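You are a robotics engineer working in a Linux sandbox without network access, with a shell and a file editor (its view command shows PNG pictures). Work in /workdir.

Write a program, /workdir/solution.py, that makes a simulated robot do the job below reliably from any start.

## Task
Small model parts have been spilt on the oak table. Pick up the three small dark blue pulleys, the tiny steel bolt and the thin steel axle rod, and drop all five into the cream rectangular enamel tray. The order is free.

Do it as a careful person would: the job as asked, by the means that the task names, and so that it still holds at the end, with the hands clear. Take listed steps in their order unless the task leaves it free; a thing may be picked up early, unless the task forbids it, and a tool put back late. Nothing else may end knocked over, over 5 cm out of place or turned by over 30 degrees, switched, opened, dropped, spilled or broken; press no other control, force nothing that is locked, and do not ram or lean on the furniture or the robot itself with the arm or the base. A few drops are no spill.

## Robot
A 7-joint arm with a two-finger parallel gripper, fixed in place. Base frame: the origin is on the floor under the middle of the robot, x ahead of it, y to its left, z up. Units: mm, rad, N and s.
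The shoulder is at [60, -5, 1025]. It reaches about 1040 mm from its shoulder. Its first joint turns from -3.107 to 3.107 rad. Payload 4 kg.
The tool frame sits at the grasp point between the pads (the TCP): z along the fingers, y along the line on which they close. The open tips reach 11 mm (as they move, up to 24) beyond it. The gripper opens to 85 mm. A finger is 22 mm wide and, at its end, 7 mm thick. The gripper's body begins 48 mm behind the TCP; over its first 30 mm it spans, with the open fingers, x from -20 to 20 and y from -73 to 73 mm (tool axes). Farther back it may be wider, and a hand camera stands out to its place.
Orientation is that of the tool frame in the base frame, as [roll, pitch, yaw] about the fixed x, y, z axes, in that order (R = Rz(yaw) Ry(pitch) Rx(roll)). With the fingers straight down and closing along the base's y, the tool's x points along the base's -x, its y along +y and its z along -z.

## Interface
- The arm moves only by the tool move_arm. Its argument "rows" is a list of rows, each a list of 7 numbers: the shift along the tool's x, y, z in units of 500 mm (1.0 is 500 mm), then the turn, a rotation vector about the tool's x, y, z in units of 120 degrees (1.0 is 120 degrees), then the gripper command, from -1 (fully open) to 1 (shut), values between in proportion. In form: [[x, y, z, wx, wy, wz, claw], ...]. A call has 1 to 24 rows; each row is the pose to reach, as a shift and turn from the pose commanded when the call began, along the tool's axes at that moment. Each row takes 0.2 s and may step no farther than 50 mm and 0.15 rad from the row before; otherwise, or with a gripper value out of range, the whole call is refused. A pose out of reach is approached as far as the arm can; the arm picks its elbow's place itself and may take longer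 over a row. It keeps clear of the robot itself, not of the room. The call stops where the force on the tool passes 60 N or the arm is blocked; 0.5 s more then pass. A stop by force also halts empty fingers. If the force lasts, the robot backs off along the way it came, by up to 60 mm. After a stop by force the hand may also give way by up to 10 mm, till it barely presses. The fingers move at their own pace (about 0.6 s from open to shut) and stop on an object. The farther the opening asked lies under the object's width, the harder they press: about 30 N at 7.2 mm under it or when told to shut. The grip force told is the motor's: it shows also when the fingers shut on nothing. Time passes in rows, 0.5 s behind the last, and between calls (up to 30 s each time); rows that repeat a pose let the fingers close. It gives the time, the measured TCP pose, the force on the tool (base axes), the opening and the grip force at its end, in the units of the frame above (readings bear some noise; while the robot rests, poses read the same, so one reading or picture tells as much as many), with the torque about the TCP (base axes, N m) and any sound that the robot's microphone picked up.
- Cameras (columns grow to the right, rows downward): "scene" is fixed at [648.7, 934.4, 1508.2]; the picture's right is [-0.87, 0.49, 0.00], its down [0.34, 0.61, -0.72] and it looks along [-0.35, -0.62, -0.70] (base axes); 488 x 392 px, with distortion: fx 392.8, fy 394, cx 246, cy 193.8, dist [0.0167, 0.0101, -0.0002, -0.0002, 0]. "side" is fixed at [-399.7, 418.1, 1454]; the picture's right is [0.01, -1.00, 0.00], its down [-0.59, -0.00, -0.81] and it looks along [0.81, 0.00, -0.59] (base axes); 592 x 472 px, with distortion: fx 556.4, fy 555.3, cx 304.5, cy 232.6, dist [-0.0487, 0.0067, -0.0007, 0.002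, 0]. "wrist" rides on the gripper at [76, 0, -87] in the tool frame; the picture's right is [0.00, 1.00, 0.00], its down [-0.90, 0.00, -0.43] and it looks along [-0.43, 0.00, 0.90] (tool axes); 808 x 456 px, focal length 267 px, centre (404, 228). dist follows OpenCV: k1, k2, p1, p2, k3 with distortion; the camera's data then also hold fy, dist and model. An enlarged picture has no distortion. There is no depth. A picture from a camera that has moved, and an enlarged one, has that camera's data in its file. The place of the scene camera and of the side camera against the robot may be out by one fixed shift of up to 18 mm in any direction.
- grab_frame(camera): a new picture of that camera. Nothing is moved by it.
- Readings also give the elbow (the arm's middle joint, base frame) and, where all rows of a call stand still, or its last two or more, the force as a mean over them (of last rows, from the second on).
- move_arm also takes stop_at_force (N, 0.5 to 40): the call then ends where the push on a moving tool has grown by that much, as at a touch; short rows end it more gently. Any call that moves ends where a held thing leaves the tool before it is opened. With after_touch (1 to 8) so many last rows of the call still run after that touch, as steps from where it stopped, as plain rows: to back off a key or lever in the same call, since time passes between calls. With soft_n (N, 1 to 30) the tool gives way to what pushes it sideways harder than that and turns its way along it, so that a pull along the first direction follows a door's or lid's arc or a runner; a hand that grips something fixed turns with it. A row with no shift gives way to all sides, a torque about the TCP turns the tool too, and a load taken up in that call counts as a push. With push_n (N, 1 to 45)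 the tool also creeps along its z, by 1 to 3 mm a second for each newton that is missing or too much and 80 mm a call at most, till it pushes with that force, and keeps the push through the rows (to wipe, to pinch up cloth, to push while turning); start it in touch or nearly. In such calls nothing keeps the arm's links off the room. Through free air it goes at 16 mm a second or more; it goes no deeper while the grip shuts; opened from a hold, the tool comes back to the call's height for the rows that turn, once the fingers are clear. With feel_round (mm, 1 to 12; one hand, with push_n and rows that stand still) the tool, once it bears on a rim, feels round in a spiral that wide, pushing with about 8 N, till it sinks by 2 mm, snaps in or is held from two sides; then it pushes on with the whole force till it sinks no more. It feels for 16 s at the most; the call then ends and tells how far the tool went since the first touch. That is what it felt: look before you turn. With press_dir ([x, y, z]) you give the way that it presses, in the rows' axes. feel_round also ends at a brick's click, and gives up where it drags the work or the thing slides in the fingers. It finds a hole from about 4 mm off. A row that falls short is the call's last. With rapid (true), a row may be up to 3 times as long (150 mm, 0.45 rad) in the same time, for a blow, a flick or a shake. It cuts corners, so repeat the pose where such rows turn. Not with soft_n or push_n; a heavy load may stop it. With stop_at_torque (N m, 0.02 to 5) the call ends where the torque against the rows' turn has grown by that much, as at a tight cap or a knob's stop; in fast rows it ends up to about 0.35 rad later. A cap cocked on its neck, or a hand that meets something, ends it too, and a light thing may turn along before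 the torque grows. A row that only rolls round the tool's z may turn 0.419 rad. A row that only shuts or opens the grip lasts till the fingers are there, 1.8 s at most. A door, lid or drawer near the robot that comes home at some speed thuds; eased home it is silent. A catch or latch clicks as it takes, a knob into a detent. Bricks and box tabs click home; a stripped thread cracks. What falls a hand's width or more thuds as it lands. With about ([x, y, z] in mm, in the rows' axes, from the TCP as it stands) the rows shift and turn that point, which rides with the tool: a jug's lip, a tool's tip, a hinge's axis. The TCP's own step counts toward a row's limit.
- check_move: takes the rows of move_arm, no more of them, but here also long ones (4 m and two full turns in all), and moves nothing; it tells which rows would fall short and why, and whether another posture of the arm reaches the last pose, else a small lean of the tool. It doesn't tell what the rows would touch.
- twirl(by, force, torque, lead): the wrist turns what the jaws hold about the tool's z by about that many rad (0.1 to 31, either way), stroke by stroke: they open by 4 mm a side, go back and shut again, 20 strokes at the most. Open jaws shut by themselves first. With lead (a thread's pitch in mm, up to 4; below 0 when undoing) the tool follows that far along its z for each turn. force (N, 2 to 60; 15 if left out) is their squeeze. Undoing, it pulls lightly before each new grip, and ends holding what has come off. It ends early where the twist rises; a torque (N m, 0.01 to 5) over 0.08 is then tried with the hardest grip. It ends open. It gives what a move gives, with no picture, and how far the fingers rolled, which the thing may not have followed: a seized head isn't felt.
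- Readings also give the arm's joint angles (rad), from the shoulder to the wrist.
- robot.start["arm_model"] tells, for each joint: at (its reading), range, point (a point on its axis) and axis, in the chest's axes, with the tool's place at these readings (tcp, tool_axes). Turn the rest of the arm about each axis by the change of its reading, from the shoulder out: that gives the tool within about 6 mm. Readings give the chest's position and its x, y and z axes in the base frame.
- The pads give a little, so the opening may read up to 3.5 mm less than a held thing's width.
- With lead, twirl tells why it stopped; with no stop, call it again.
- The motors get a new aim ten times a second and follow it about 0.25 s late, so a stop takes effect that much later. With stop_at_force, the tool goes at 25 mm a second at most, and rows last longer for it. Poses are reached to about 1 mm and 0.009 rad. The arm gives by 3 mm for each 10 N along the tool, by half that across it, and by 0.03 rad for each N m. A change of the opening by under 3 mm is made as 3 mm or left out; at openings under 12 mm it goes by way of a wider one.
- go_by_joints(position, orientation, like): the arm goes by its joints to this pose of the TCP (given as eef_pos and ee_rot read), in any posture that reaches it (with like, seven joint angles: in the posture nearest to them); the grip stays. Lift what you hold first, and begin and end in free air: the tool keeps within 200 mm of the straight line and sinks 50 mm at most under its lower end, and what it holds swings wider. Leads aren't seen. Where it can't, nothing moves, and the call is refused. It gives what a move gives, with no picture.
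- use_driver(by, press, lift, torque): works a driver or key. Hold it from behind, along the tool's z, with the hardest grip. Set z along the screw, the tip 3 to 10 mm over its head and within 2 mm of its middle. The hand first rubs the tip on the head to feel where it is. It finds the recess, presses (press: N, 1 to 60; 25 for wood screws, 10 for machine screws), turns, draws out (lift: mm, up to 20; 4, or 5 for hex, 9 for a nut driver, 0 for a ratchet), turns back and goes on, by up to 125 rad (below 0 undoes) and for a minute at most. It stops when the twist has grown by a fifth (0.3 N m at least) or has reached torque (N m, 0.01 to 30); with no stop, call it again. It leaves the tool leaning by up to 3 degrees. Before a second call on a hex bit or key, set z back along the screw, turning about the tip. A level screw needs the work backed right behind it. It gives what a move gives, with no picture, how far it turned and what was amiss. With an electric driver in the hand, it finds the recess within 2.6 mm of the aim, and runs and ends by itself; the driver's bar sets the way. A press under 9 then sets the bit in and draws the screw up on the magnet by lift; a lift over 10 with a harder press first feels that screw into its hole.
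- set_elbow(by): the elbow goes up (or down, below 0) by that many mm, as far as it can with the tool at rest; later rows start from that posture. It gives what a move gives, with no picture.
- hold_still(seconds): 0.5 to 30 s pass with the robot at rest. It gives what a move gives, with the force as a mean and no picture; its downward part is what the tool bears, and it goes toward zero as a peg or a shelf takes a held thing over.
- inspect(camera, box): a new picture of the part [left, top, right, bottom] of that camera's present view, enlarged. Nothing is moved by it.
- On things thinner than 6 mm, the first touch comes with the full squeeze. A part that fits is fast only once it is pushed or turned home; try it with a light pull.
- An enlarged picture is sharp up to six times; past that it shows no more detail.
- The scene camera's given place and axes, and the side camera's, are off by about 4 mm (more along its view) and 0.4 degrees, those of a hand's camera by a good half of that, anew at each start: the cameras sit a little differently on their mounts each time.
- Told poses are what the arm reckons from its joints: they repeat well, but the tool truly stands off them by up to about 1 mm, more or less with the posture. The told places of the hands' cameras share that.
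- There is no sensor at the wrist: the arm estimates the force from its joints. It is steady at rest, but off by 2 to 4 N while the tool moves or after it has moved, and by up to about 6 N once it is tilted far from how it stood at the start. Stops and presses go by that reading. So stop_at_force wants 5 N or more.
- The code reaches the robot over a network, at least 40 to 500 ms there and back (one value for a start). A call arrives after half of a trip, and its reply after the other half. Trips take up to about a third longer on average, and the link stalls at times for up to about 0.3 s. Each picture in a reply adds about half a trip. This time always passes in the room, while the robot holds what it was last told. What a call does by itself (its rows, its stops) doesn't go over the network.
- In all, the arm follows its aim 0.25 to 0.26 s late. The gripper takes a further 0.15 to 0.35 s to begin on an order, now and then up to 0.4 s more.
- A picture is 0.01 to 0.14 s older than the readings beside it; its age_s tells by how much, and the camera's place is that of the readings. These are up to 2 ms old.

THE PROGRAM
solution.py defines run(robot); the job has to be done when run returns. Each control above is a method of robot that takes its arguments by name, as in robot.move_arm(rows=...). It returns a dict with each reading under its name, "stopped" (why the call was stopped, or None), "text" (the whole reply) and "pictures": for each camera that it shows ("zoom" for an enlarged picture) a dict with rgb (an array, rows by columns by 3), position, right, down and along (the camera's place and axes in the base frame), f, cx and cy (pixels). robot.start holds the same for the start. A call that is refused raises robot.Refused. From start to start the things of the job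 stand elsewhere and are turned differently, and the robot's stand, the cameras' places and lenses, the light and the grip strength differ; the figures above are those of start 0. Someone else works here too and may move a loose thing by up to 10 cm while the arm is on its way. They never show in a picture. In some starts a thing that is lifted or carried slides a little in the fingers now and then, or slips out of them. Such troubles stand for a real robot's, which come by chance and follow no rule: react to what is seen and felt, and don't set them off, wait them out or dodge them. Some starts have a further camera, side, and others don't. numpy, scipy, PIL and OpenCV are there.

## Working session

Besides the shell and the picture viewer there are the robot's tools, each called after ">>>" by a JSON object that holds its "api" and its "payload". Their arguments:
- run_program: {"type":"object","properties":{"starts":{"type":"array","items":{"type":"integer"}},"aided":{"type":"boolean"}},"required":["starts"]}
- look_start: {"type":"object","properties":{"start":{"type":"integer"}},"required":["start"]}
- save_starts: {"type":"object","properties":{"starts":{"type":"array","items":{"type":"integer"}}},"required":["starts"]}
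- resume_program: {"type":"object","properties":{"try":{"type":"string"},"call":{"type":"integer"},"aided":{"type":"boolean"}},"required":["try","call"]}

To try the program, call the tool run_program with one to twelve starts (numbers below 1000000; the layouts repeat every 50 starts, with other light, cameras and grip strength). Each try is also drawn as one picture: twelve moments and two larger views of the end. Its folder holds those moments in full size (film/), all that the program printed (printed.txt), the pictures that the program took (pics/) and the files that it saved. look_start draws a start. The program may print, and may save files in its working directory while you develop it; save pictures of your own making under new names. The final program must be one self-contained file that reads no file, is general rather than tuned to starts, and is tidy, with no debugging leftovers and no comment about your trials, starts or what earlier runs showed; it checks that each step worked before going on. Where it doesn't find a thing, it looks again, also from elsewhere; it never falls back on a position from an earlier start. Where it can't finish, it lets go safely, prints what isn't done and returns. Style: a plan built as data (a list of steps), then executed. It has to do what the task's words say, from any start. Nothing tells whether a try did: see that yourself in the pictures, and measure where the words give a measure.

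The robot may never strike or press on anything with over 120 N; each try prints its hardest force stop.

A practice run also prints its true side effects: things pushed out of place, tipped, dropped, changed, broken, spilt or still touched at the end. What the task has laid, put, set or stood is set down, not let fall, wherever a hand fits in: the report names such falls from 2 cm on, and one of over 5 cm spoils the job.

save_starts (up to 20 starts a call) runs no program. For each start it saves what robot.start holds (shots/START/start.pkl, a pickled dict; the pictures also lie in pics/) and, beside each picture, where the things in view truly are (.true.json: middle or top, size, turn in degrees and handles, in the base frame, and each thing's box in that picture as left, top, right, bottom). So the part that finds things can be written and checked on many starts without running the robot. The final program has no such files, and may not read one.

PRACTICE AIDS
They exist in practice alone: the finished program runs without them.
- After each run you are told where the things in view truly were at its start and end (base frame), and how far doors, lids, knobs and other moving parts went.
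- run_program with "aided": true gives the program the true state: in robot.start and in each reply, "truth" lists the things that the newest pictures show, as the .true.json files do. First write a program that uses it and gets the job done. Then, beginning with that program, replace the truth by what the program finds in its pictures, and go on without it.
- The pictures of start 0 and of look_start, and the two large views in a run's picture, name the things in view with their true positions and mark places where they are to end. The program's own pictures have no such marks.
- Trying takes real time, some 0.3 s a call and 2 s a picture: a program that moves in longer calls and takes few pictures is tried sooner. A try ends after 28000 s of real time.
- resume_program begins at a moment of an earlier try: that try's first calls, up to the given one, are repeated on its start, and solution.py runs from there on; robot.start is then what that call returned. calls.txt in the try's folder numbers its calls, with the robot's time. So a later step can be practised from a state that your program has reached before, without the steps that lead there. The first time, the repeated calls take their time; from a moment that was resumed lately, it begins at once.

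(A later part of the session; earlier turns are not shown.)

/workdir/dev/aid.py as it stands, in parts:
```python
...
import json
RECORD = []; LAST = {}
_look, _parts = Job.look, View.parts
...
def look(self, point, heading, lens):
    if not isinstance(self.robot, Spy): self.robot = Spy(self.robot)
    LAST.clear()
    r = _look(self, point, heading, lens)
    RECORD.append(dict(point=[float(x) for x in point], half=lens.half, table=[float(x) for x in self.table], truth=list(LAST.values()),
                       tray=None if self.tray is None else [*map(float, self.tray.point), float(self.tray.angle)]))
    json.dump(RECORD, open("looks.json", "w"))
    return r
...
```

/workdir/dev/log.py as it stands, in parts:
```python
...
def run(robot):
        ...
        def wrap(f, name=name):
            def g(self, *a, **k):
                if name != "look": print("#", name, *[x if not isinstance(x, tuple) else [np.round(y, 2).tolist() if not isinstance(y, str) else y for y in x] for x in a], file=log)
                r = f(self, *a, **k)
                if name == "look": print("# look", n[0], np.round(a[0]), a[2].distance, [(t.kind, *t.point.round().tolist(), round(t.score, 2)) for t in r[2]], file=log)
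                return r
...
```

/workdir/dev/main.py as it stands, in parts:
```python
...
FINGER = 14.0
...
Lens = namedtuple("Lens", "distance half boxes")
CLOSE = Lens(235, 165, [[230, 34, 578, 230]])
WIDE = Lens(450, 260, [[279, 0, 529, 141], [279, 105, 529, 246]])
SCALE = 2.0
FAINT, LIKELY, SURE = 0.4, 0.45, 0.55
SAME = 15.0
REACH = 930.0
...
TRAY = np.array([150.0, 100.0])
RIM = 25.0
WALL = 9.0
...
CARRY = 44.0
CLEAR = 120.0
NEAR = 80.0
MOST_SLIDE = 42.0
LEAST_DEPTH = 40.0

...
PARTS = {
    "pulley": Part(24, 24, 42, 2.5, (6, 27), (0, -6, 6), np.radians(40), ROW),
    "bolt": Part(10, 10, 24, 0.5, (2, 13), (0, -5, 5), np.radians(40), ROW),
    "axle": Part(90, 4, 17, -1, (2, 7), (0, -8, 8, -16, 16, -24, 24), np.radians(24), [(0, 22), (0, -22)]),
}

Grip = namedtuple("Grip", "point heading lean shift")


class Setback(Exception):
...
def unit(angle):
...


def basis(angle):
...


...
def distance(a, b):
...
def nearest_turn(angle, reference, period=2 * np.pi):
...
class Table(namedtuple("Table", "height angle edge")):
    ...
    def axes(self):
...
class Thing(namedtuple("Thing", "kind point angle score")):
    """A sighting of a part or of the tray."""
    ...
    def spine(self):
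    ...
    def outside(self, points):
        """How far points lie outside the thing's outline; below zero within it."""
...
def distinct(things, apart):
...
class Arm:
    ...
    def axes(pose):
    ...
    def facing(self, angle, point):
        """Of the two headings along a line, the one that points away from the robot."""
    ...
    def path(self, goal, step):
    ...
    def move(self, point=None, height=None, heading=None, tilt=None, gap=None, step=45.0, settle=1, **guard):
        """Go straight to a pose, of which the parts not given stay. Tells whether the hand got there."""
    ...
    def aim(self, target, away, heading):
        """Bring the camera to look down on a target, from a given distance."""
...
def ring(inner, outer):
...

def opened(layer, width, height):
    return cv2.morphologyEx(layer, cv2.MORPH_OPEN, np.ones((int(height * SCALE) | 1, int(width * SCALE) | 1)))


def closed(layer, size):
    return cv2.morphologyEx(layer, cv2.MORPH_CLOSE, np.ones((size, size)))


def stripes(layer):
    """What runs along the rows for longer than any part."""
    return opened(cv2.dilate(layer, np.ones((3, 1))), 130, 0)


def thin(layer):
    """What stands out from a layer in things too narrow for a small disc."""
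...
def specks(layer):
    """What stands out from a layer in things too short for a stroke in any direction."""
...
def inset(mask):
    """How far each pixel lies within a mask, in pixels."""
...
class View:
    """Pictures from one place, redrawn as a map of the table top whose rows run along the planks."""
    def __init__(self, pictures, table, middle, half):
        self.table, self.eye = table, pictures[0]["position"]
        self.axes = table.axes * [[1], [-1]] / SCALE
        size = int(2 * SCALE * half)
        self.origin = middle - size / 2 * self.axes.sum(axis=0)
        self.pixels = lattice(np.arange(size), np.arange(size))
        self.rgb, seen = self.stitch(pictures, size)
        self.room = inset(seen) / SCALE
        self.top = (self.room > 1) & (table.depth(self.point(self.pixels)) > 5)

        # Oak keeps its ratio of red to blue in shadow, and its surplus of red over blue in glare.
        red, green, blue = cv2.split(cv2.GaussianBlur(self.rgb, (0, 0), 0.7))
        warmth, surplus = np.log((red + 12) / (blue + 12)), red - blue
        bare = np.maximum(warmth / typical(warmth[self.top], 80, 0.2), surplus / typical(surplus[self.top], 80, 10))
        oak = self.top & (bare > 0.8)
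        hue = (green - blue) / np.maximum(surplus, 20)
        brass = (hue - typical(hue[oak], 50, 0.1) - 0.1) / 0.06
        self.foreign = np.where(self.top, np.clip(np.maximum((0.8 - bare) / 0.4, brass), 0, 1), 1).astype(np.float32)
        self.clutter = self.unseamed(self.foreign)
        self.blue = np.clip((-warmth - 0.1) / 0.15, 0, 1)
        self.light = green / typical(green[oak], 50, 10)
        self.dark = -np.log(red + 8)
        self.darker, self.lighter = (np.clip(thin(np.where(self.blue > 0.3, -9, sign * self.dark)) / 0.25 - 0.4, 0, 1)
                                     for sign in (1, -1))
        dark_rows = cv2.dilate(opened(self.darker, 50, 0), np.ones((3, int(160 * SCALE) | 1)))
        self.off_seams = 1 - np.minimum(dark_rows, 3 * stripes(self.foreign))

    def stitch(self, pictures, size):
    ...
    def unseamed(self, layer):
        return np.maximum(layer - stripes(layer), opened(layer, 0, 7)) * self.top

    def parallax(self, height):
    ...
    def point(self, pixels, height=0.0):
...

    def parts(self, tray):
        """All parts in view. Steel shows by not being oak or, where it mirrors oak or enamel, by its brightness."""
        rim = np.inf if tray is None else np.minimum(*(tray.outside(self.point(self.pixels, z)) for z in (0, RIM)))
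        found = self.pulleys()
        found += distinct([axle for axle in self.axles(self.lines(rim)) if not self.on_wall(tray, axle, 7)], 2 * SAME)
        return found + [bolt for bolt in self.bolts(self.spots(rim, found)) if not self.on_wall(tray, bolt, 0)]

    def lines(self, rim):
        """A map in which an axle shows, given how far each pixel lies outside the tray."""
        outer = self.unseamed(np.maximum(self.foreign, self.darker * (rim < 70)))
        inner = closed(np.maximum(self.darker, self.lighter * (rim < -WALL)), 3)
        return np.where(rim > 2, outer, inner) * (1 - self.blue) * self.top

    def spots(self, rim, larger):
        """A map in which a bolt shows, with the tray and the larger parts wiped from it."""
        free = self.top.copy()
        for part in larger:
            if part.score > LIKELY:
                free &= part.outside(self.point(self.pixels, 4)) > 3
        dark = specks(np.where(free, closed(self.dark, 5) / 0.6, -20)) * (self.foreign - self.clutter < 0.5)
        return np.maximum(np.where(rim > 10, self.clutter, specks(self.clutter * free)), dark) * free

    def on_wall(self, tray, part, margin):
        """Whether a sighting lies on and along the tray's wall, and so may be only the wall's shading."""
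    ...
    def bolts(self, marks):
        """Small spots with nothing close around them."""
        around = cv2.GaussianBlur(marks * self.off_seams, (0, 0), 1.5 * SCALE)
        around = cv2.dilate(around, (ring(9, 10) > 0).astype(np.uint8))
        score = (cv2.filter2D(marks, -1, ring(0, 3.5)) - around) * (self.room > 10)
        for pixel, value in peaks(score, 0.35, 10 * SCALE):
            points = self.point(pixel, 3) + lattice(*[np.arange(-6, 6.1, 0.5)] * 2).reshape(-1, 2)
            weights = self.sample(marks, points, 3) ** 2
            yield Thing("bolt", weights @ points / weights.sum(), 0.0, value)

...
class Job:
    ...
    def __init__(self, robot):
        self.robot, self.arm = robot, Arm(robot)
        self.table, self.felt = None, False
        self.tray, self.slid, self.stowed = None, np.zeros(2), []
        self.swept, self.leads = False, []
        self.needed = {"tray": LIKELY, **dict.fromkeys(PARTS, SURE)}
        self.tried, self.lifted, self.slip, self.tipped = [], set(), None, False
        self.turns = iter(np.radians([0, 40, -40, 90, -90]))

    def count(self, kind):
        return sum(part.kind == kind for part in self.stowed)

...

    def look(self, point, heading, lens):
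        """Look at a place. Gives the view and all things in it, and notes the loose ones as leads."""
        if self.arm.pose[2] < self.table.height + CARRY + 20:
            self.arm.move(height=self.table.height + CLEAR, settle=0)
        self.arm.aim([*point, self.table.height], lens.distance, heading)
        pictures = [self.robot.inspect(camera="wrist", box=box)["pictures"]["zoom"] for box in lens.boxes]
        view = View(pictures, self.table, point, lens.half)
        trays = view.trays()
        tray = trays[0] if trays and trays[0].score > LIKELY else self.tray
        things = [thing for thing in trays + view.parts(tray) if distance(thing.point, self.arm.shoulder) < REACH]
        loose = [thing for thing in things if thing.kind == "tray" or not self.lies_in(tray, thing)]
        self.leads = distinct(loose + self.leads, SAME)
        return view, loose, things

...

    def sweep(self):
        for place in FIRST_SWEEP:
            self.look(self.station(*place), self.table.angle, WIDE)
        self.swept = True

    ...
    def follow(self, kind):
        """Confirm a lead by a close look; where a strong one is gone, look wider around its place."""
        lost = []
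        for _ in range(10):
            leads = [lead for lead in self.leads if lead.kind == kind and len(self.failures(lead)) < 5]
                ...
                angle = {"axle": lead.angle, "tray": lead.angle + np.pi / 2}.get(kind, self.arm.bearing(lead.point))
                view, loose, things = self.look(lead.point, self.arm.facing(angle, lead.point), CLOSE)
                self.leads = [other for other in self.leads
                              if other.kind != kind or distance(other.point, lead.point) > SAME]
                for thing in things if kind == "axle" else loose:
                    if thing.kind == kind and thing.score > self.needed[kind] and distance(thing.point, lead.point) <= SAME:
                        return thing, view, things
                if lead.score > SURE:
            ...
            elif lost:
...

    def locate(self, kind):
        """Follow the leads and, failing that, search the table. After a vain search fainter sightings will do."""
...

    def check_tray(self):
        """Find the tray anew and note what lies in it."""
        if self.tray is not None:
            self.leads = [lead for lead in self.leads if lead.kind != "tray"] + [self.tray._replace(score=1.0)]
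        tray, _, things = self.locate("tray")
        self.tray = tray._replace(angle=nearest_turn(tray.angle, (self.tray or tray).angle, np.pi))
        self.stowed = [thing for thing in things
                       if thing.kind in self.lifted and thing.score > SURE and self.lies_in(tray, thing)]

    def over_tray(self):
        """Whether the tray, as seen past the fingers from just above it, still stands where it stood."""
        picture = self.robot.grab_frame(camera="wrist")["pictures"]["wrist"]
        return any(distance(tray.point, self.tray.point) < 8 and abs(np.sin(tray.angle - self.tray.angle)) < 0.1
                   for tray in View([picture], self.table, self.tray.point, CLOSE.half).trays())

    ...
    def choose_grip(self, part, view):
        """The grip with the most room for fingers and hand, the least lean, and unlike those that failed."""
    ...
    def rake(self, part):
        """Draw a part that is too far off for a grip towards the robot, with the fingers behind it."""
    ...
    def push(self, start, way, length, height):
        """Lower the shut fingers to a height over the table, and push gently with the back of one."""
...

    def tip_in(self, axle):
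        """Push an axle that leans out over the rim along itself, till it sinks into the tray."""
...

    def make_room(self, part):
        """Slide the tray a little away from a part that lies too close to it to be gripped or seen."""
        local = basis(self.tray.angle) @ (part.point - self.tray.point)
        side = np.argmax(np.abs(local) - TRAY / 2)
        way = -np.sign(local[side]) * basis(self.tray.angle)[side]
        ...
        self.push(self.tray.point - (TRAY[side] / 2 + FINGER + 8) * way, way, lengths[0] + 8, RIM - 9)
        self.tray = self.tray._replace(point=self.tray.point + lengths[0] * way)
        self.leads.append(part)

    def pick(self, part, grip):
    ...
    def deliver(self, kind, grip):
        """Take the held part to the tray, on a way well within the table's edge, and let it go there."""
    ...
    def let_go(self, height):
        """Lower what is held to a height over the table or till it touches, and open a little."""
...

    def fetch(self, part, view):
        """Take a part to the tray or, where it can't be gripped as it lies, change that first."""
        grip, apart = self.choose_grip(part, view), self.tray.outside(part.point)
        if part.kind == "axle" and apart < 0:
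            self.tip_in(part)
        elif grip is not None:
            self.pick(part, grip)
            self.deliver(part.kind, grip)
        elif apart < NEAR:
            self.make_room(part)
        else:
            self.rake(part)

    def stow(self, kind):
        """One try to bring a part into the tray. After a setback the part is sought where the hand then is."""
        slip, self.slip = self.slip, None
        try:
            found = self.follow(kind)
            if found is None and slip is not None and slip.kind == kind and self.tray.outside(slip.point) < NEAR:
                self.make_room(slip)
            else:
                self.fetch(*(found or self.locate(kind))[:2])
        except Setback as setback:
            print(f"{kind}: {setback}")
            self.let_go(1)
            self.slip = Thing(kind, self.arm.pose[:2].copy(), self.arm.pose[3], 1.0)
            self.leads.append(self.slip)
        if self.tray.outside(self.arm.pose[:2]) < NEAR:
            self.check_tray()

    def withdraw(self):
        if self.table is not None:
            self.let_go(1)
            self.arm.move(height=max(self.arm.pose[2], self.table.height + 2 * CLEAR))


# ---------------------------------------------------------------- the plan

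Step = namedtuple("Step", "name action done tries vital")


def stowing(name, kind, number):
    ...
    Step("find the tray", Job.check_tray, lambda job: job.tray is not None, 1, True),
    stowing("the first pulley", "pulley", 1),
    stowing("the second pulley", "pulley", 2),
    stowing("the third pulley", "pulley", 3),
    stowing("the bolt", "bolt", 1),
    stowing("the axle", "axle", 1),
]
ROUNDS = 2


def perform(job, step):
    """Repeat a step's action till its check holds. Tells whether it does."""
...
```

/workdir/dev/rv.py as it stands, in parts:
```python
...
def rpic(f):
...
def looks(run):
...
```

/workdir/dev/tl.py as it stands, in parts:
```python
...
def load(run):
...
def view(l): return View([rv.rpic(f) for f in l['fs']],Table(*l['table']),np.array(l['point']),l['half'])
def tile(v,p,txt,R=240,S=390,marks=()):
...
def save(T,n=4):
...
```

View /workdir/v/b.png

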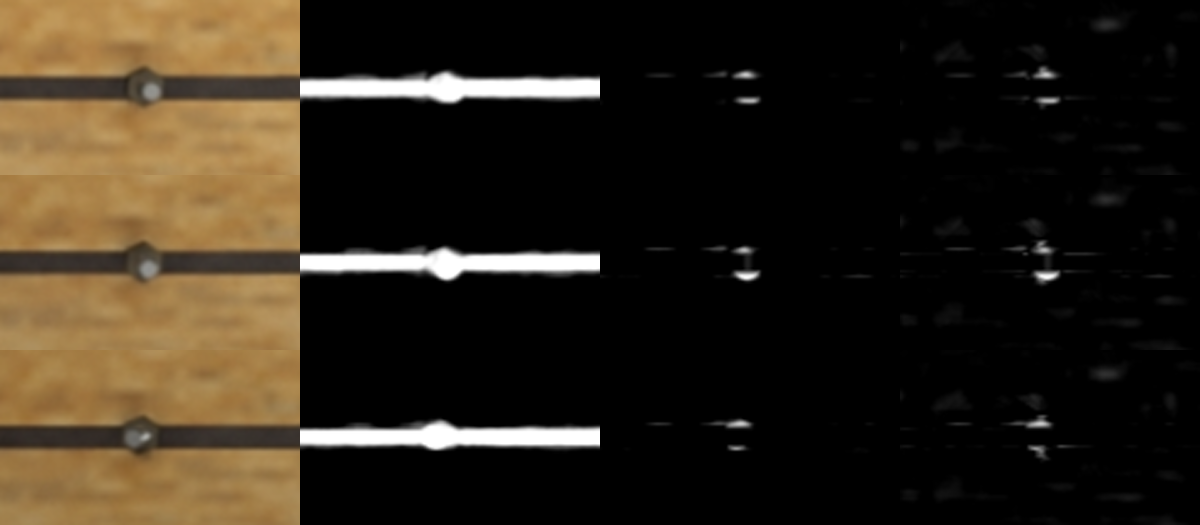

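```bash
cd /workdir && cp dev/main.py dev/main_v4.py && python3 - <<'E'
s=open('dev/main.py').read()
def rep(a,b):
    global s
    assert s.count(a)==1,(a,s.count(a)); s=s.replace(a,b)
rep('''        self.clutter = self.unseamed(self.foreign)
''','')
rep('''        self.darker, self.lighter = (np.clip(thin(np.where(self.blue > 0.3, -9, sign * self.dark)) / 0.25 - 0.4, 0, 1)
                                     for sign in (1, -1))
        dark_rows = cv2.dilate(opened(self.darker, 50, 0), np.ones((3, int(160 * SCALE) | 1)))
        self.off_seams = 1 - np.minimum(dark_rows, 3 * stripes(self.foreign))
''','''        groove, crest = (thin(np.where(self.blue > 0.3, -9, sign * self.dark)) for sign in (1, -1))
        self.darker, self.lighter = marked(groove, 0.25), marked(crest, 0.25)

        # The planks' seams are long dark lines, and a thing that lies on one breaks it.
        dark_rows = cv2.dilate(opened(self.darker, 50, 0), np.ones((3, int(160 * SCALE) | 1)))
        self.seams = np.minimum(dark_rows, 3 * stripes(self.foreign))
        self.breaks = self.seams * opened(marked(-opened(-groove, 100, 0) - groove, 0.25), 0, 1)
        self.clutter = self.unseamed(self.foreign)
''')
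rep('''        return np.maximum(layer - stripes(layer), opened(layer, 0, 7)) * self.top
''','''        return np.max([layer - stripes(layer), opened(layer, 0, 7), self.breaks], axis=0) * self.top
''')
rep('''def stripes(layer):''','''def marked(contrast, clear):
    """A contrast as a mark from 0 to 1, which noise doesn't reach."""
    return np.clip(contrast / clear - 0.4, 0, 1)


def stripes(layer):''')
s=s.replace('marks * self.off_seams','marks * (1 - self.seams)')
open('dev/main.py','w').write(s)
E
python3 dev/one.py 018_start56,95,631,259 016_start71,200,355,541 | cut -c1-200
```

```text
128 wide [('axle', 693.0, 274.0, 138, 0.93), ('bolt', 630.0, 260.0, 0, 0.78), ('bolt', 708.0, 407.0, 0, 0.49)]
145 wide [('axle', 692.0, 275.0, 138, 0.92), ('bolt', 630.0, 260.0, 0, 0.77)]
160 wide [('axle', 693.0, 275.0, 138, 0.85), ('bolt', 630.0, 261.0, 0, 0.69)]
231 close [('axle', 323.0, 434.0, -45, 0.53), ('axle', 393.0, 528.0, -48, 0.4), ('bolt', 357.0, 536.0, 0, 0.56), ('bolt', 411.0, 508.0, 0, 0.4)]
234 wide [('bolt', 353.0, 535.0, 0, 0.72), ('bolt', 408.0, 506.0, 0, 0.45)]
239 close [('axle', 397.0, 526.0, 141, 0.36), ('bolt', 352.0, 539.0, 0, 0.69), ('bolt', 404.0, 511.0, 0, 0.49)]
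```

```bash
cd /workdir && cat > dev/t8.py <<'E'
# paste the real axle and bolt of a view onto a seam of the same view
from tl import *
from multiprocessing import Pool
class Fake(View):
    def __init__(s,v,rgb,c,half):
        size=int(4*half); px=np.round((c-v.origin)@v.axes.T*4-size/2).astype(int); s.cut=(slice(px[1],px[1]+size),slice(px[0],px[0]+size))
        s.given=rgb[s.cut],v.room[s.cut]>0
        View.__init__(s,[dict(position=v.eye)],v.table,v.origin+(px+size/2)@v.axes,half)
    def stitch(s,p,size): return s.given
def work(a):
    run,kind=a; rng=np.random.default_rng(0); out=[]
    name=dict(bolt='small steel bolt',axle='medium steel axle')[kind]
    for l in load(run)[:4]:
        T=[t for t in l['truth'] if t['name']==name]
        if not T: continue
        v=view(l); F=[f for f in v.parts(None) if f.kind==kind and distance(f.point,T[0]['centre'])<6]
        if not F: continue
        f=F[0]; src=(v.eye[:2]+(f.point-v.eye[:2])/v.parallax(3)-v.origin)@v.axes.T*4
        ok=cv2.erode(cv2.dilate(((v.seams>0.9)&(v.darker>0.9)).astype(np.uint8),np.ones((1,3))),np.ones((5,1)))>0
        free=cv2.blur(v.clutter,(300,60))<0.02; cand=np.argwhere(ok&free&(v.room>90)); cand=cand[(cand.min(1)>250)&(cand.max(1)<len(v.rgb)-250)]
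        if not len(cand): continue
        d0=unit(f.angle)@v.axes.T*2; a0=np.arctan2(d0[1],d0[0])
        for ang,off in ([(0,0),(2,0),(4,1),(7,0),(10,0),(0,3),(5,4),(15,0)] if kind=='axle' else [(0,0),(0,1),(0,-2),(0,3),(0,-4),(0,6)]):
            r,c=cand[rng.integers(len(cand))]; col=np.nonzero(ok[r-6:r+7,c])[0]; r=r-6+col.mean()
            dst=np.array([c,r+2*off]); loc=(v.pixels-dst)@basis(np.radians(ang)).T; q=(src+loc@basis(a0)).astype(np.float32)
            al=np.clip((4.4 if kind=='axle' else 8.6)-np.hypot(np.maximum(np.abs(loc[...,0])-(86 if kind=='axle' else 0),0),loc[...,1]),0,1)[...,None]
            rgb=(v.rgb*(1-al)+al*cv2.remap(v.rgb,q[...,0],q[...,1],cv2.INTER_LINEAR)).astype(np.float32)
            p=v.point(dst,2); w=Fake(v,rgb,v.origin+dst@v.axes,120); m=[g for g in w.parts(None) if g.kind==kind and distance(g.point,p)<15]
            g=max(m,key=lambda g:g.score,default=None); want=np.arctan2(*(unit(np.radians(ang))@v.axes)[::-1])
            err=(g.point-p)@basis(want).T if g else [0,0]
            out.append('%2d(%d,%.1f%s)'%(100*g.score,err[0],err[1],',%.0f'%np.degrees(nearest_turn(g.angle,want,np.pi)-want) if kind=='axle' else '') if g else '--')
        return f'{run[4:]} {kind} free {f.score:.2f}: '+' '.join(out)
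    return ''
if __name__=='__main__':
    cv2.setNumThreads(1); import glob
    R=[f.split('/')[-2] for f in sorted(glob.glob('/workdir/runs/*/looks.json'))][:18]
    print('\n'.join(filter(None,Pool(2).map(work,[(r,k) for k in sys.argv[1:] for r in R],1))))
E
time python3 dev/t8.py axle bolt
```

```text
start26 axle free 0.86: 97(0,-0.0,-0) 82(0,-0.0,1) 83(0,0.4,1) 78(0,0.0,1) 85(0,0.1,1) 79(0,0.8,0) 82(0,0.4,-0) 87(0,0.0,1)
start28 axle free 0.81: 98(0,-0.0,0) 81(0,0.1,1) 81(0,0.3,1) 78(0,0.0,1) 89(0,-0.0,1) 71(0,0.4,-0) 83(0,0.5,-0) 84(0,0.1,0)
start29 axle free 0.97: 99(0,0.2,0) 92(0,0.2,0) 87(0,0.2,0) 91(0,0.1,1) 91(0,-0.0,0) 95(0,0.3,0) 90(0,0.2,-0) 91(0,-0.0,0)
start69 axle free 0.84: 99(0,-0.0,0) 90(0,0.0,1) 84(0,0.2,1) 86(0,-0.1,1) 91(0,-0.0,1) 88(0,0.3,-0) 91(0,0.2,0) 80(0,-0.0,0)
start71 axle free 0.86: 97(0,-0.1,0) 80(0,-0.1,1) 78(0,0.0,1) 83(0,-0.1,1) 85(0,-0.1,1) 77(0,0.0,0) 75(0,0.2,0) 84(0,-0.1,1)
start72 axle free 0.92: 94(0,0.2,0) 78(0,0.2,0) 83(0,0.2,1) 85(0,0.1,1) 90(0,-0.0,1) 90(0,0.7,-0) 89(0,0.3,-0) 88(0,0.0,0)
start74 axle free 0.87: 98(0,0.1,-0) 79(0,0.2,0) 88(0,0.2,1) 85(0,0.1,1) 92(0,0.0,1) 88(0,0.5,-0) 88(0,0.4,-0) 87(0,-0.0,0)
start76 axle free 0.82: 99(0,-0.1,-0) 88(0,-0.1,1) 88(0,0.6,2) 80(0,0.3,2) 89(0,0.0,1) 80(0,0.8,1) 87(0,0.7,-0) 83(0,-0.0,1)
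start51 axle free 0.89: 89(0,0.2,-0) 68(0,0.2,1) 87(0,0.5,1) 86(0,0.4,3) 86(0,-0.0,1) 89(0,1.3,1) 84(0,0.6,-1) 77(0,0.1,0)
start52 axle free 0.82: 99(0,0.0,0) 83(0,0.1,0) 82(0,0.1,0) 81(0,-0.1,1) 91(0,0.1,1) 92(0,0.4,-0) 91(0,0.3,-0) 91(0,-0.0,0)
start53 axle free 0.94: 98(0,0.1,0) 81(0,0.2,0) 79(0,0.3,1) 79(0,0.1,1) 85(0,0.1,1) 78(0,0.4,-0) 85(0,0.2,-0) 86(0,-0.1,0)
start54 axle free 0.77: 92(0,0.1,0) 73(0,0.1,0) 80(0,0.3,1) 77(0,0.1,1) 89(0,0.1,1) 73(0,0.3,1) 80(0,0.2,-0) 82(0,-0.0,0)
start56 axle free 0.93: 99(0,-0.0,-0) 83(0,-0.0,0) 88(0,0.1,1) 86(0,-0.0,1) 92(0,-0.0,1) 91(0,0.3,0) 90(0,0.3,-0) 91(0,-0.0,0)
start57 axle free 0.90: 99(0,-0.0,-0) 86(0,0.0,1) 85(0,0.2,1) 87(0,0.1,1) 90(0,0.1,0) 94(0,0.3,0) 91(0,0.3,-0) 91(0,0.1,0)
start59 axle free 0.80: 99(0,0.2,0) 76(0,0.1,1) 83(0,0.3,1) 84(0,0.1,1) 81(0,0.1,1) 91(0,0.5,0) 81(0,0.3,-0) 89(0,0.1,0)
start26 bolt free 0.96: 75(0,0.3) 84(0,0.6) 83(0,-0.1) 89(0,1.1) 84(0,-0.5) 91(0,0.9)
start28 bolt free 0.89: 84(0,-0.2) 81(0,0.0) 91(0,-0.4) 89(0,0.4) 94(0,-0.7) 89(0,1.0)
start29 bolt free 0.94: 67(0,-0.5) 64(-1,-0.5) 85(0,-0.5) 71(0,0.7) 84(0,-0.7) 85(0,0.6)
start69 bolt free 0.95: 71(-1,-0.6) 76(-1,-0.3) 83(0,-0.5) 70(0,0.5) 90(0,-0.4) 74(0,0.7)
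start71 bolt free 0.93: -- -- 77(0,0.3) 89(0,1.0) 85(0,-0.2) 91(0,0.9)
start72 bolt free 0.97: 62(0,-0.3) 72(0,-0.1) 82(0,-0.7) 81(0,1.4) 83(0,-1.1) 80(0,0.8)
start74 bolt free 0.94: 72(0,-0.2) 70(0,-0.1) 90(0,-0.8) 83(0,1.1) 89(0,-1.2) 80(0,0.2)
start76 bolt free 0.94: 80(0,0.3) 85(0,0.5) 79(0,-0.3) 88(0,1.1) 82(0,-0.5) 86(0,1.0)
start51 bolt free 0.91: 91(0,0.5) 89(0,0.8) 90(0,-0.2) 92(0,1.0) 84(0,-0.3) 81(0,1.1)
start52 bolt free 0.81: 77(0,-0.5) 80(0,-0.3) 89(0,-0.4) 85(0,0.4) 91(0,-0.9) 87(0,0.5)
start53 bolt free 0.87: 89(0,0.3) 92(0,0.6) 83(0,0.1) 93(0,1.0) 91(0,-0.8) 93(0,1.2)
start54 bolt free 0.96: 87(0,0.5) 89(0,0.7) 91(0,-0.2) 94(0,1.0) 87(0,-0.4) 91(0,1.3)
start56 bolt free 0.93: 77(0,-0.7) 71(0,-0.5) 86(0,-0.9) 74(0,0.5) 91(0,-1.7) 86(0,0.3)
start57 bolt free 0.97: 75(0,0.4) 75(0,0.4) 82(0,0.2) 81(0,0.7) 83(0,0.3) 88(0,0.5)
start58 bolt free 0.98: 68(0,-0.5) -- 82(0,-0.7) 64(0,1.3) 88(0,-1.7) 80(0,0.5)
start59 bolt free 0.96: 66(0,-0.2) 69(0,-0.2) 77(0,-0.6) 74(0,0.8) 88(0,-1.0) 82(0,-0.2)
real	2m21.479s
user	4m33.270s
sys	0m4.114s
```

```bash
cd /workdir && python3 - <<'E'
s=open('dev/main.py').read()
def rep(a,b):
    global s
    assert s.count(a)==1,(a,s.count(a)); s=s.replace(a,b)
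rep('''def opened(layer, width, height):
    return cv2.morphologyEx(layer, cv2.MORPH_OPEN, np.ones((int(height * SCALE) | 1, int(width * SCALE) | 1)))


def closed(layer, size):
    return cv2.morphologyEx(layer, cv2.MORPH_CLOSE, np.ones((size, size)))
''','''def opened(layer, width, height):
    return cv2.morphologyEx(layer, cv2.MORPH_OPEN, np.ones((int(height * SCALE) | 1, int(width * SCALE) | 1)))


def closed(layer, width, height):
    return -opened(-layer, width, height)
''')
rep("-opened(-groove, 100, 0) - groove","closed(groove, 100, 0) - groove")
rep("self.lighter * (rim < -WALL)), 3)","self.lighter * (rim < -WALL)), 1, 1)")
rep("closed(self.dark, 5)","closed(self.dark, 2, 2)")
rep('''        return np.maximum(np.where(rim > 10, self.clutter, specks(self.clutter * free)), dark) * free
''','''        marks = np.maximum(np.where(rim > 10, self.clutter, specks(self.clutter * free)), dark) * free
        return np.maximum(marks, closed(marks, 0, 8) * self.seams)
''')
open('dev/main.py','w').write(s)
E
time python3 dev/t8.py bolt | sed 's/([^)]*)//g'
cat > dev/t9.py <<'E'
# difference maps of tray looks
from tl import *
T=[]
for a in sys.argv[1:]:
    run,n=a.split(':'); L=load(run); l=[l for l in L if l['n']==int(n)][0]; v=view(l)
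    E=[k for k in L if k['n']<l['n'] and k['tag']=='close' and np.linalg.norm(rv.rpic(k['fs'][0])['position']-v.eye)<12]
    if not E: print(a,'no reference'); continue
    k=E[0]; print(a,k['n'],(rv.rpic(k['fs'][0])['position']-v.eye).round(1))
    then,seen=v.stitch([rv.rpic(k['fs'][0])],len(v.rgb))
    a_,b_=(np.log(cv2.GaussianBlur(x,(0,0),0.7)+12) for x in (v.rgb,then)); d=np.abs(a_-b_).max(2)*(v.room>2)*(inset(seen)>4)
    p=np.array(l['tray'][:2]); T.append(tile(v,p,a[4:])); v.rgb=np.dstack([d*500]*3); T.append(tile(v,p,''))
save(T)
E
for r in 51 52 53 57 58 59; do python3 - $r <<'E'
import sys; sys.path.insert(0,'dev')
from tl import *
print(sys.argv[1],[(l['n'],*np.round(l['point']).astype(int).tolist(),*[int(t['centre'][2]) for t in l['truth'] if t['name'] in('small steel bolt','medium steel axle')]) for l in load('018_start'+sys.argv[1]) if l['tray'] and l['tag']=='close' and distance(l['point'],l['tray'])<4])
E
done
```

```text
start26 bolt free 0.96: 82 88 87 91 88 91
start28 bolt free 0.89: 87 86 93 90 94 89
start29 bolt free 0.94: 68 65 88 73 85 85
start69 bolt free 0.95: 71 77 88 82 91 74
start71 bolt free 0.93: -- -- 80 90 87 91
start72 bolt free 0.97: 62 72 82 82 84 80
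start74 bolt free 0.94: 72 70 90 84 90 80
start76 bolt free 0.94: 83 88 83 92 84 86
start51 bolt free 0.91: 91 90 90 92 85 81
start52 bolt free 0.81: 83 82 91 87 91 87
start53 bolt free 0.87: 90 93 84 94 91 93
start54 bolt free 0.96: 87 90 95 94 90 91
start56 bolt free 0.93: 78 71 88 87 93 86
start57 bolt free 0.97: 75 76 85 83 85 88
start58 bolt free 0.98: 68 -- 82 64 90 80
start59 bolt free 0.96: 66 69 77 74 88 81
51 [(55, 432, 274, 764, 762), (57, 432, 274, 764, 762), (80, 433, 276, 762), (105, 432, 275, 762), (121, 434, 276, 762), (124, 435, 276, 764, 762), (138, 433, 275, 762), (159, 434, 275, 767, 762), (255, 433, 276, 767, 762), (274, 432, 274, 767, 762), (276, 432, 275, 767, 762), (287, 407, 285, 767, 762), (304, 411, 284, 767, 766)]
52 [(43, 526, 352, 762), (45, 526, 352, 764, 762), (67, 526, 349, 764, 762), (90, 526, 351, 762), (107, 526, 350, 767, 762), (135, 526, 350, 767, 784), (137, 526, 351, 767, 784), (156, 509, 328, 767, 784)]
53 [(44, 445, 454, 764, 762), (47, 445, 454, 764, 762), (71, 444, 455, 762), (92, 445, 455, 762), (114, 444, 454, 762), (142, 443, 455, 768, 762), (144, 443, 455, 768, 762), (168, 467, 438, 768, 762), (246, 466, 440, 768, 762), (248, 466, 440, 768, 762), (259, 444, 456, 768, 762), (272, 446, 455, 768, 766), (274, 446, 455, 768, 766), (289, 423, 472, 768, 766)]
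57 [(43, 279, 530, 764, 762), (67, 279, 530, 764, 762), (89, 280, 530, 764, 762), (109, 279, 530, 764, 762), (125, 279, 531, 768, 762), (142, 280, 531, 768, 762), (144, 280, 531, 768, 762), (157, 252, 528, 768, 762), (176, 253, 527, 768, 762), (178, 254, 526, 768, 762), (191, 282, 530, 768, 762)]
58 [(43, 464, 393, 762), (45, 464, 393, 762), (69, 464, 393, 762), (89, 464, 393, 762), (106, 464, 393, 763, 762), (108, 464, 392, 763, 762), (122, 464, 393, 764, 762), (140, 457, 419, 764, 762), (161, 458, 416, 768, 762), (196, 458, 416, 768, 780), (199, 459, 415, 768, 780), (213, 455, 427, 768, 780)]
59 [(43, 417, 384, 762), (45, 417, 385, 762), (69, 416, 385, 762), (92, 416, 383, 762), (109, 417, 384, 763, 762), (112, 417, 383, 763, 762), (124, 388, 380, 762), (138, 390, 381, 763, 762), (152, 379, 379, 763, 762), (170, 382, 380, 767, 762), (186, 381, 380, 767, 787), (188, 381, 380, 767, 787), (203, 410, 384, 767, 787)]
real	0m55.348s
user	1m45.166s
sys	0m2.469s
```

```bash
cd /workdir && python3 dev/t9.py 018_start51:159 018_start52:135 018_start53:272 018_start57:142 018_start58:196 018_start59:186
```

```text
018_start51:159 25 [3.8 2.3 0.5]
018_start52:135 25 [-1.7  0.3  1.3]
018_start53:272 25 [-2.7  2.9 -0.8]
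018_start57:142 25 [-1.8 -2.6 -8.4]
018_start58:196 140 [ 0.   5.  -0.7]
018_start59:186 124 [ 6.7 -1.2 -0.8]
```

View /workdir/v/a.png

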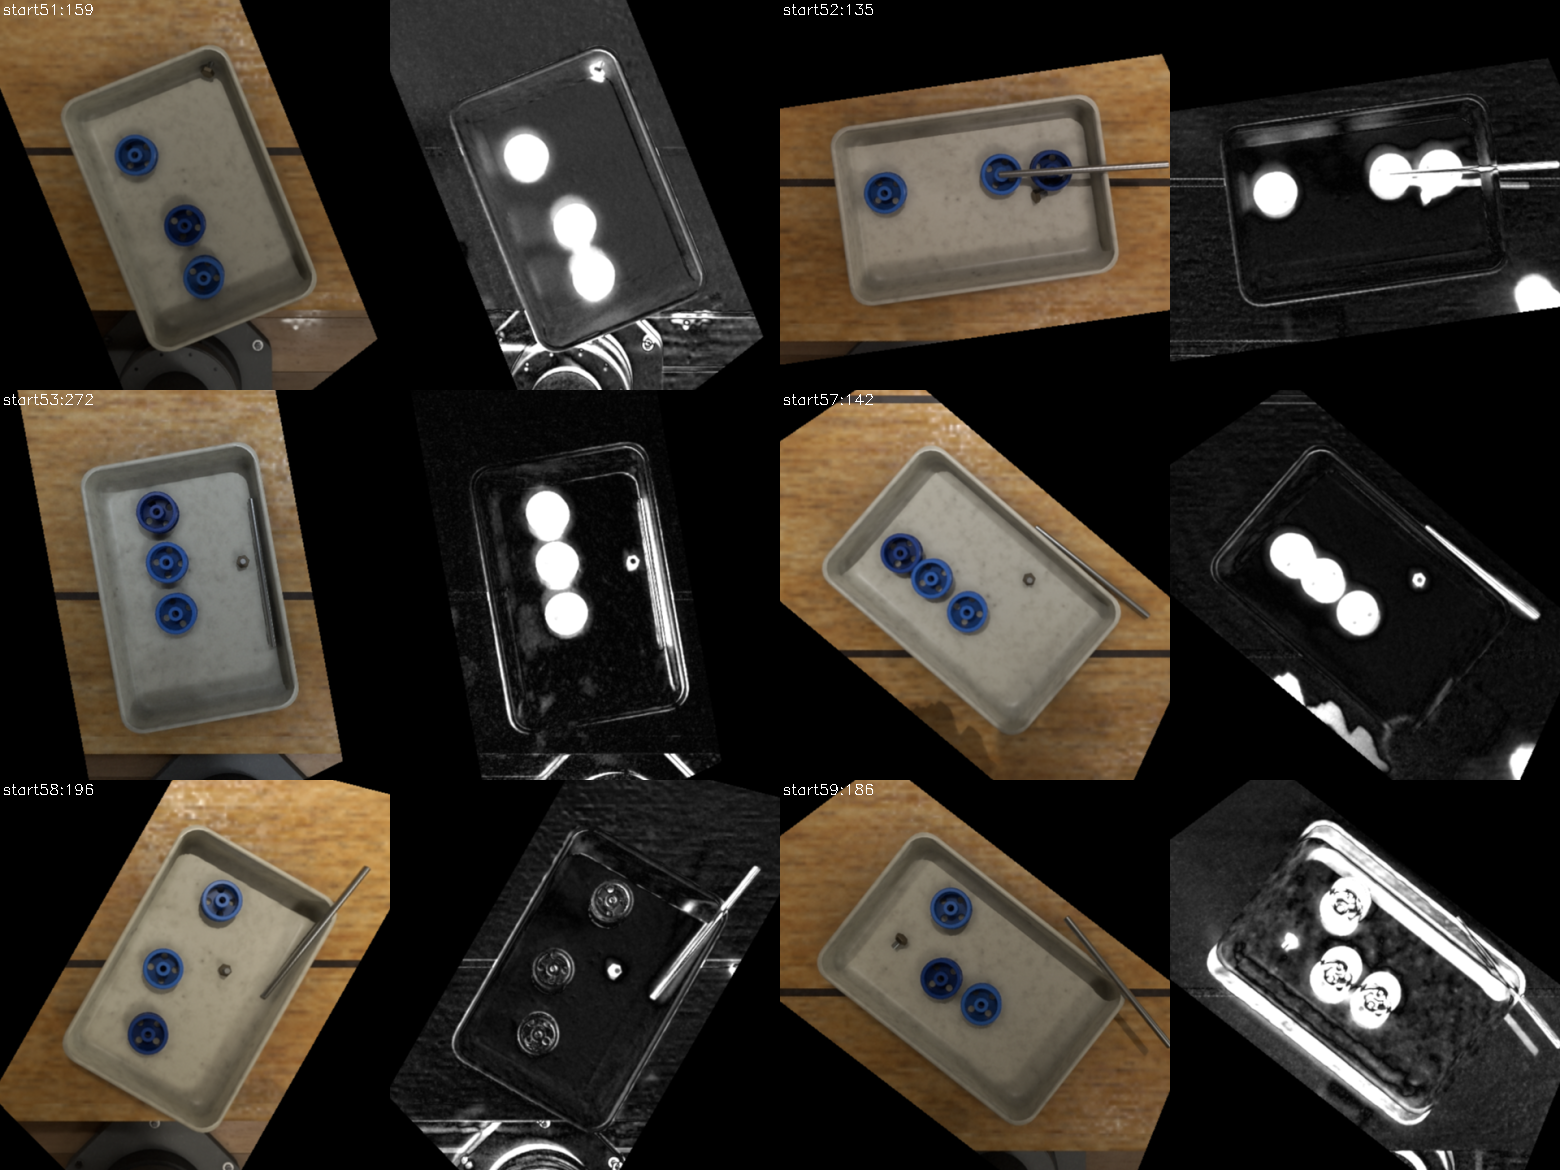

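```bash
cd /workdir && python3 - <<'E'
s=open('dev/main.py').read()
def rep(a,b):
    global s
    assert s.count(a)==1,(a,s.count(a)); s=s.replace(a,b)
def between(a,b,new):
    global s
    i=s.index(a); j=s.index(b,i); s=s[:i]+new+s[j:]
rep('''WIDE = Lens(450''','''MIDDLE = Lens(330, 200, CLOSE.boxes)
WIDE = Lens(450''')
rep('''NEAR = 80.0
''','''NEAR = 80.0
LAG = 60.0
''')
rep('''        self.table, self.eye = table, pictures[0]["position"]
''','''        self.pictures, self.table, self.eye = pictures, table, pictures[0]["position"]
''')
between('''    def parts(self, tray):''','''    def lines(self, rim):''','''    def change(self, before, tray):
        """How far each pixel differs from an earlier view from the same place; None if the tray has moved since."""
        earlier, seen = self.stitch(before.pictures, len(self.rgb))
        now, then = (np.log(cv2.GaussianBlur(rgb, (0, 0), 0.7) + 12) for rgb in (self.rgb, earlier))
        shared = self.top & (inset(seen) > 4)
        then += np.median((now - then)[shared], axis=0)
        change = np.maximum(now - cv2.dilate(then, None), cv2.erode(then, None) - now).max(axis=2).clip(0) * shared
        rim = shared & (np.abs(tray.outside(self.point(self.pixels, RIM))) < 1)
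        return change if np.mean(grown(change, 3)[rim] > 0.2) < 0.3 else None

    def parts(self, tray, change=None):
        """All parts in view. Steel shows by not being oak, by its brightness or, at the tray's wall, by being new."""
        rim = np.inf if tray is None else np.minimum(*(tray.outside(self.point(self.pixels, z)) for z in (0, RIM)))
        present = grown(np.max([self.clutter, self.darker, self.lighter], axis=0), 1)
        pulleys = self.pulleys()
        axles = [axle for axle in self.axles(self.lines(rim)) if not self.on_wall(tray, axle, 7)]
        if change is not None:
            axles += self.axles(marked(thin(closed(change, 1, 1)), 0.2) * present * (1 - self.blue))
        axles = distinct(axles, 2 * SAME)
        free = self.top.copy()
        for part in pulleys + axles:
            if part.score > LIKELY:
                free &= part.outside(self.point(self.pixels, 4)) > 3
        bolts = [bolt for bolt in self.bolts(self.spots(rim, free)) if not self.on_wall(tray, bolt, 0)]
        if change is not None:
            bolts += self.bolts(marked(specks(closed(change, 2, 2) * free), 0.25) * present)
        return pulleys + axles + distinct(bolts, 10)

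''')
between('''    def spots(self, rim, larger):''','''        dark = specks(''','''    def spots(self, rim, free):
        """A map in which a bolt shows, where no larger part lies."""
''')
rep('''def marked(''','''def grown(layer, radius):
    return cv2.dilate(layer, (ring(0, radius) > 0).astype(np.uint8))


def marked(''')
between('''        self.tray, self.slid, self.stowed''','''    def count(self''','''        self.tray, self.post, self.slid = None, None, np.zeros(2)
        self.stowed, self.at_rim, self.tipped = [], [], []
        self.swept, self.leads = False, []
        self.needed = {"tray": LIKELY, **dict.fromkeys(PARTS, SURE)}
        self.tried, self.lifted, self.slip = [], set(), None
        self.turns = iter(np.radians([0, 40, -40, 90, -90]))

''')
between('''    def look(self, point''','''    def sweep(self):''','''    def look(self, point, heading, lens, before=None):
        """Look at a place, and note the loose things there as leads."""
        if self.arm.pose[2] < self.table.height + CARRY + 20:
            self.arm.move(height=self.table.height + CLEAR, settle=0)
        self.arm.aim([*point, self.table.height], lens.distance, heading)
        pictures = [self.robot.inspect(camera="wrist", box=box)["pictures"]["zoom"] for box in lens.boxes]
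        view = View(pictures, self.table, point, lens.half)
        change = None if before is None else view.change(before, self.tray)
        trays = view.trays() if change is None else []
        tray = trays[0] if trays and trays[0].score > LIKELY else self.tray
        things = [thing for thing in trays + view.parts(tray, change) if distance(thing.point, self.arm.shoulder) < REACH]
        inside = [thing for thing in things if self.lies_in(tray, thing)]
        loose = [thing for thing in things if not self.lies_in(tray, thing)]
        self.leads = distinct(loose + self.leads, SAME)
        return Look(point, heading, view, change is not None, inside, loose)

    def lies_in(self, tray, thing):
        """A part that reaches the rim counts only once the fingers have passed over it without moving it."""
        margin = 2 if self.was_tipped(thing) else -3
        return tray is not None and thing.kind != "tray" and tray.outside(thing.spine()).max() < margin

    def was_tipped(self, part):
        return any(old.kind == part.kind and distance(old.point, part.point) < 4 for old in self.tipped)

''')
rep('''Grip = namedtuple("Grip", "point heading lean shift")
''','''Grip = namedtuple("Grip", "point heading lean shift")
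Look = namedtuple("Look", "point heading view compared inside loose")
''')
rep('''                view, loose, things = self.look(lead.point, self.arm.facing(angle, lead.point), CLOSE)
''','''                look = self.look(lead.point, self.arm.facing(angle, lead.point), MIDDLE if kind == "tray" else CLOSE)
''')
rep('''                for thing in things if kind == "axle" else loose:
''','''                for thing in look.loose:
''')
rep("return thing, view, things","return thing, look")
between('''    def check_tray(self):''','''    def over_tray(self):''','''    def check_tray(self):
        """Note what lies in the tray and at its rim, by a look like the first one. A moved tray is found anew."""
        look = self.post and self.look(self.post.point, self.post.heading, MIDDLE, self.post.view)
        if look is None or not look.compared:
            tray, look = self.locate("tray")
            self.tray = tray._replace(angle=nearest_turn(tray.angle, (self.tray or tray).angle, np.pi))
            self.post = look
        inside, loose = ([part for part in parts if part.kind in self.lifted and part.score > SURE]
                         for parts in (look.inside, look.loose))
        self.at_rim = [(part, look) for part in loose if self.tray.outside(part.spine()).min() < WALL]
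        hidden = [old for old in self.stowed if old.kind != "pulley" and all(old.kind != new.kind for new in inside)]
        self.stowed = inside + hidden

''')
between('''    def tip_in(self, axle):''','''    def make_room(''','''    def tip_in(self, part):
        """Push the outer end of a part that rests on the rim inward, till it falls into the tray."""
        end = max(part.spine(), key=self.tray.outside)
        goal = (part.point + self.tray.point) / 2
        way = (goal - end) / distance(goal, end)
        self.tipped.append(part)
        self.push(end - (FINGER + 18) * way, way, distance(part.point, end) + 36, RIM + 2.5)

''')
rep("np.argmax(np.abs(local) - TRAY / 2)","np.argmax(np.abs(local) / TRAY)")
rep('''        self.tray = self.tray._replace(point=self.tray.point + lengths[0] * way)
''','''        self.leads.append(self.tray._replace(point=self.tray.point + lengths[0] * way, score=2.0))
        self.post = None
''')
between('''    def fetch(self, part, view):''','''    def withdraw(self):''','''    def fetch(self, part, view):
        """Take a part to the tray or, where it can't be gripped as it lies, change that first."""
        grip, apart = self.choose_grip(part, view), self.tray.outside(part.point)
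        on_rim = self.tray.outside(part.spine()).min() < 5 and not self.was_tipped(part)
        if apart < 0 or on_rim and grip is None:
            self.tip_in(part)
        elif grip is not None:
            self.pick(part, grip)
            self.deliver(part.kind, grip)
        elif apart < NEAR:
            self.make_room(part)
        else:
            self.rake(part)

    def seek(self, kind):
        """A part, and the look that shows it. One that slipped at the tray and isn't seen is hidden by its wall."""
        at_rim, slip, self.at_rim, self.slip = self.at_rim, self.slip, [], None
        found = next((sighting for sighting in at_rim if sighting[0].kind == kind), None) or self.follow(kind)
        if found is None and slip is not None and slip.kind == kind and self.tray.outside(slip.point) < NEAR:
            return slip, None
        return found or self.locate(kind)

    def stow(self, kind):
        """One try to bring a part into the tray. After a setback the part is sought a little behind the hand."""
        part, look = self.seek(kind)
        try:
            if look is None:
                self.make_room(part)
            else:
                self.fetch(part, look.view)
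        except Setback as setback:
            print(f"{kind}: {setback}")
            self.let_go(1)
            hand = self.arm.pose
            point = hand[:2] + (part.point - hand[:2]) * LAG / max(LAG, distance(part.point, hand))
            self.slip = Thing(kind, point, hand[3], 1.0)
            self.leads.append(self.slip)
        if self.tray.outside(self.arm.pose[:2]) < NEAR:
            self.check_tray()

''')
rep('''    stowing("the first pulley", "pulley", 1),
    stowing("the second pulley", "pulley", 2),
    stowing("the third pulley", "pulley", 3),
    stowing("the bolt", "bolt", 1),
    stowing("the axle", "axle", 1),
''','''    stowing("the axle", "axle", 1),
    stowing("the bolt", "bolt", 1),
    stowing("the first pulley", "pulley", 1),
    stowing("the second pulley", "pulley", 2),
    stowing("the third pulley", "pulley", 3),
''')
open('dev/main.py','w').write(s)

s=open('dev/log.py').read()
s=s.replace('''for t in r[2]], file=log)''','''for t in r.inside + r.loose if t.score > 0.34], "cmp" if r.compared else "", file=log)''')
s=s.replace('''if name != "look": print("#", name, *[''','''if name != "look": print("#", name, *[''')
open('dev/log.py','w').write(s)
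s=open('dev/aid.py').read()
s=s[:s.index('def parts(self, tray)')].replace('def look(self, point, heading, lens):','def look(self, point, heading, lens, before=None):').replace('_look(self, point, heading, lens)','_look(self, point, heading, lens, before)').replace('half=lens.half,','half=lens.half, before=next((i for i, v in VIEWS if v is before), None),').replace('    json.dump(','    VIEWS[:] = [x for x in VIEWS if self.post and x[1] is self.post.view] + [(len(RECORD) - 1, r.view)]\n    json.dump(').replace('RECORD = []','VIEWS = []; RECORD = []')+'Job.look = look\n'
open('dev/aid.py','w').write(s)
E
cat > dev/t9.py <<'E'
from tl import *
T=[]
for a in sys.argv[1:]:
    run,n=a.split(':'); L=load(run); l=[l for l in L if l['n']==int(n)][0]; v=view(l)
    E=[L[l['before']]] if l.get('before') is not None else [k for k in L if k['n']<l['n'] and k['tag']=='close' and np.linalg.norm(rv.rpic(k['fs'][0])['position']-v.eye)<12]
    if not E: print(a,'no reference'); continue
    tray=Thing('tray',np.array(l['tray'][:2]),l['tray'][2],1); c=v.change(view(E[0]),tray)
    print(a,c is not None,[(f.kind,*f.point.round().astype(int).tolist(),round(f.score,2),tray.outside(f.spine()).round().astype(int).tolist()[::1 if f.kind=='axle' else 3]) for f in v.parts(tray,c) if f.kind!='pulley'],'| truth',[t['centre'] for t in l['truth'] if t['name'] in('small steel bolt','medium steel axle')])
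    T.append(tile(v,tray.point,a[4:]))
    if c is not None: v.rgb=np.dstack([marked(thin(closed(c,1,1)),0.2)*255,c*400,marked(specks(closed(c,2,2)),0.25)*255])
    T.append(tile(v,tray.point,''))
save(T)
E
python3 dev/t9.py 018_start51:159 018_start52:135 018_start53:272 018_start57:142 018_start58:196 018_start59:186 018_start51:138 018_start53:142
```

```text
018_start51:159 True [('bolt', 492, 322, 0.78, [-9])] | truth [[493.0, 324.0, 767.0], [563.0, 253.0, 762.0]]
018_start52:135 True [('axle', 572, 324, 0.46, [21, -22, -39]), ('bolt', 552, 323, 0.91, [-38]), ('bolt', 577, 310, 0.61, [-10])] | truth [[555.0, 324.0, 767.0], [579.0, 322.0, 784.0]]
018_start53:272 True [('axle', 483, 430, 0.61, [-5, -5, -6]), ('bolt', 476, 444, 0.78, [-19])] | truth [[476.0, 442.0, 768.0], [480.0, 429.0, 766.0]]
018_start57:142 True [('axle', 336, 486, 0.89, [1, 2, 17]), ('bolt', 306, 510, 1.0, [-26])] | truth [[308.0, 507.0, 768.0], [339.0, 482.0, 762.0]]
018_start58:196 True [('axle', 535, 384, 0.6, [34, 1, -7]), ('bolt', 472, 405, 0.99, [-36]), ('bolt', 531, 401, 0.67, [-8]), ('bolt', 482, 378, 0.55, [-7])] | truth [[475.0, 409.0, 768.0], [522.0, 390.0, 780.0]]
018_start59:186 False [('axle', 439, 313, 0.37, [9, 0, 41]), ('bolt', 364, 427, 0.95, [-27])] | truth [[363.0, 428.0, 767.0], [437.0, 325.0, 787.0]]
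018_start51:138 True [] | truth [[563.0, 253.0, 762.0]]
018_start53:142 True [('bolt', 479, 440, 0.83, [-13])] | truth [[479.0, 439.0, 768.0], [754.0, 293.0, 762.0]]
```

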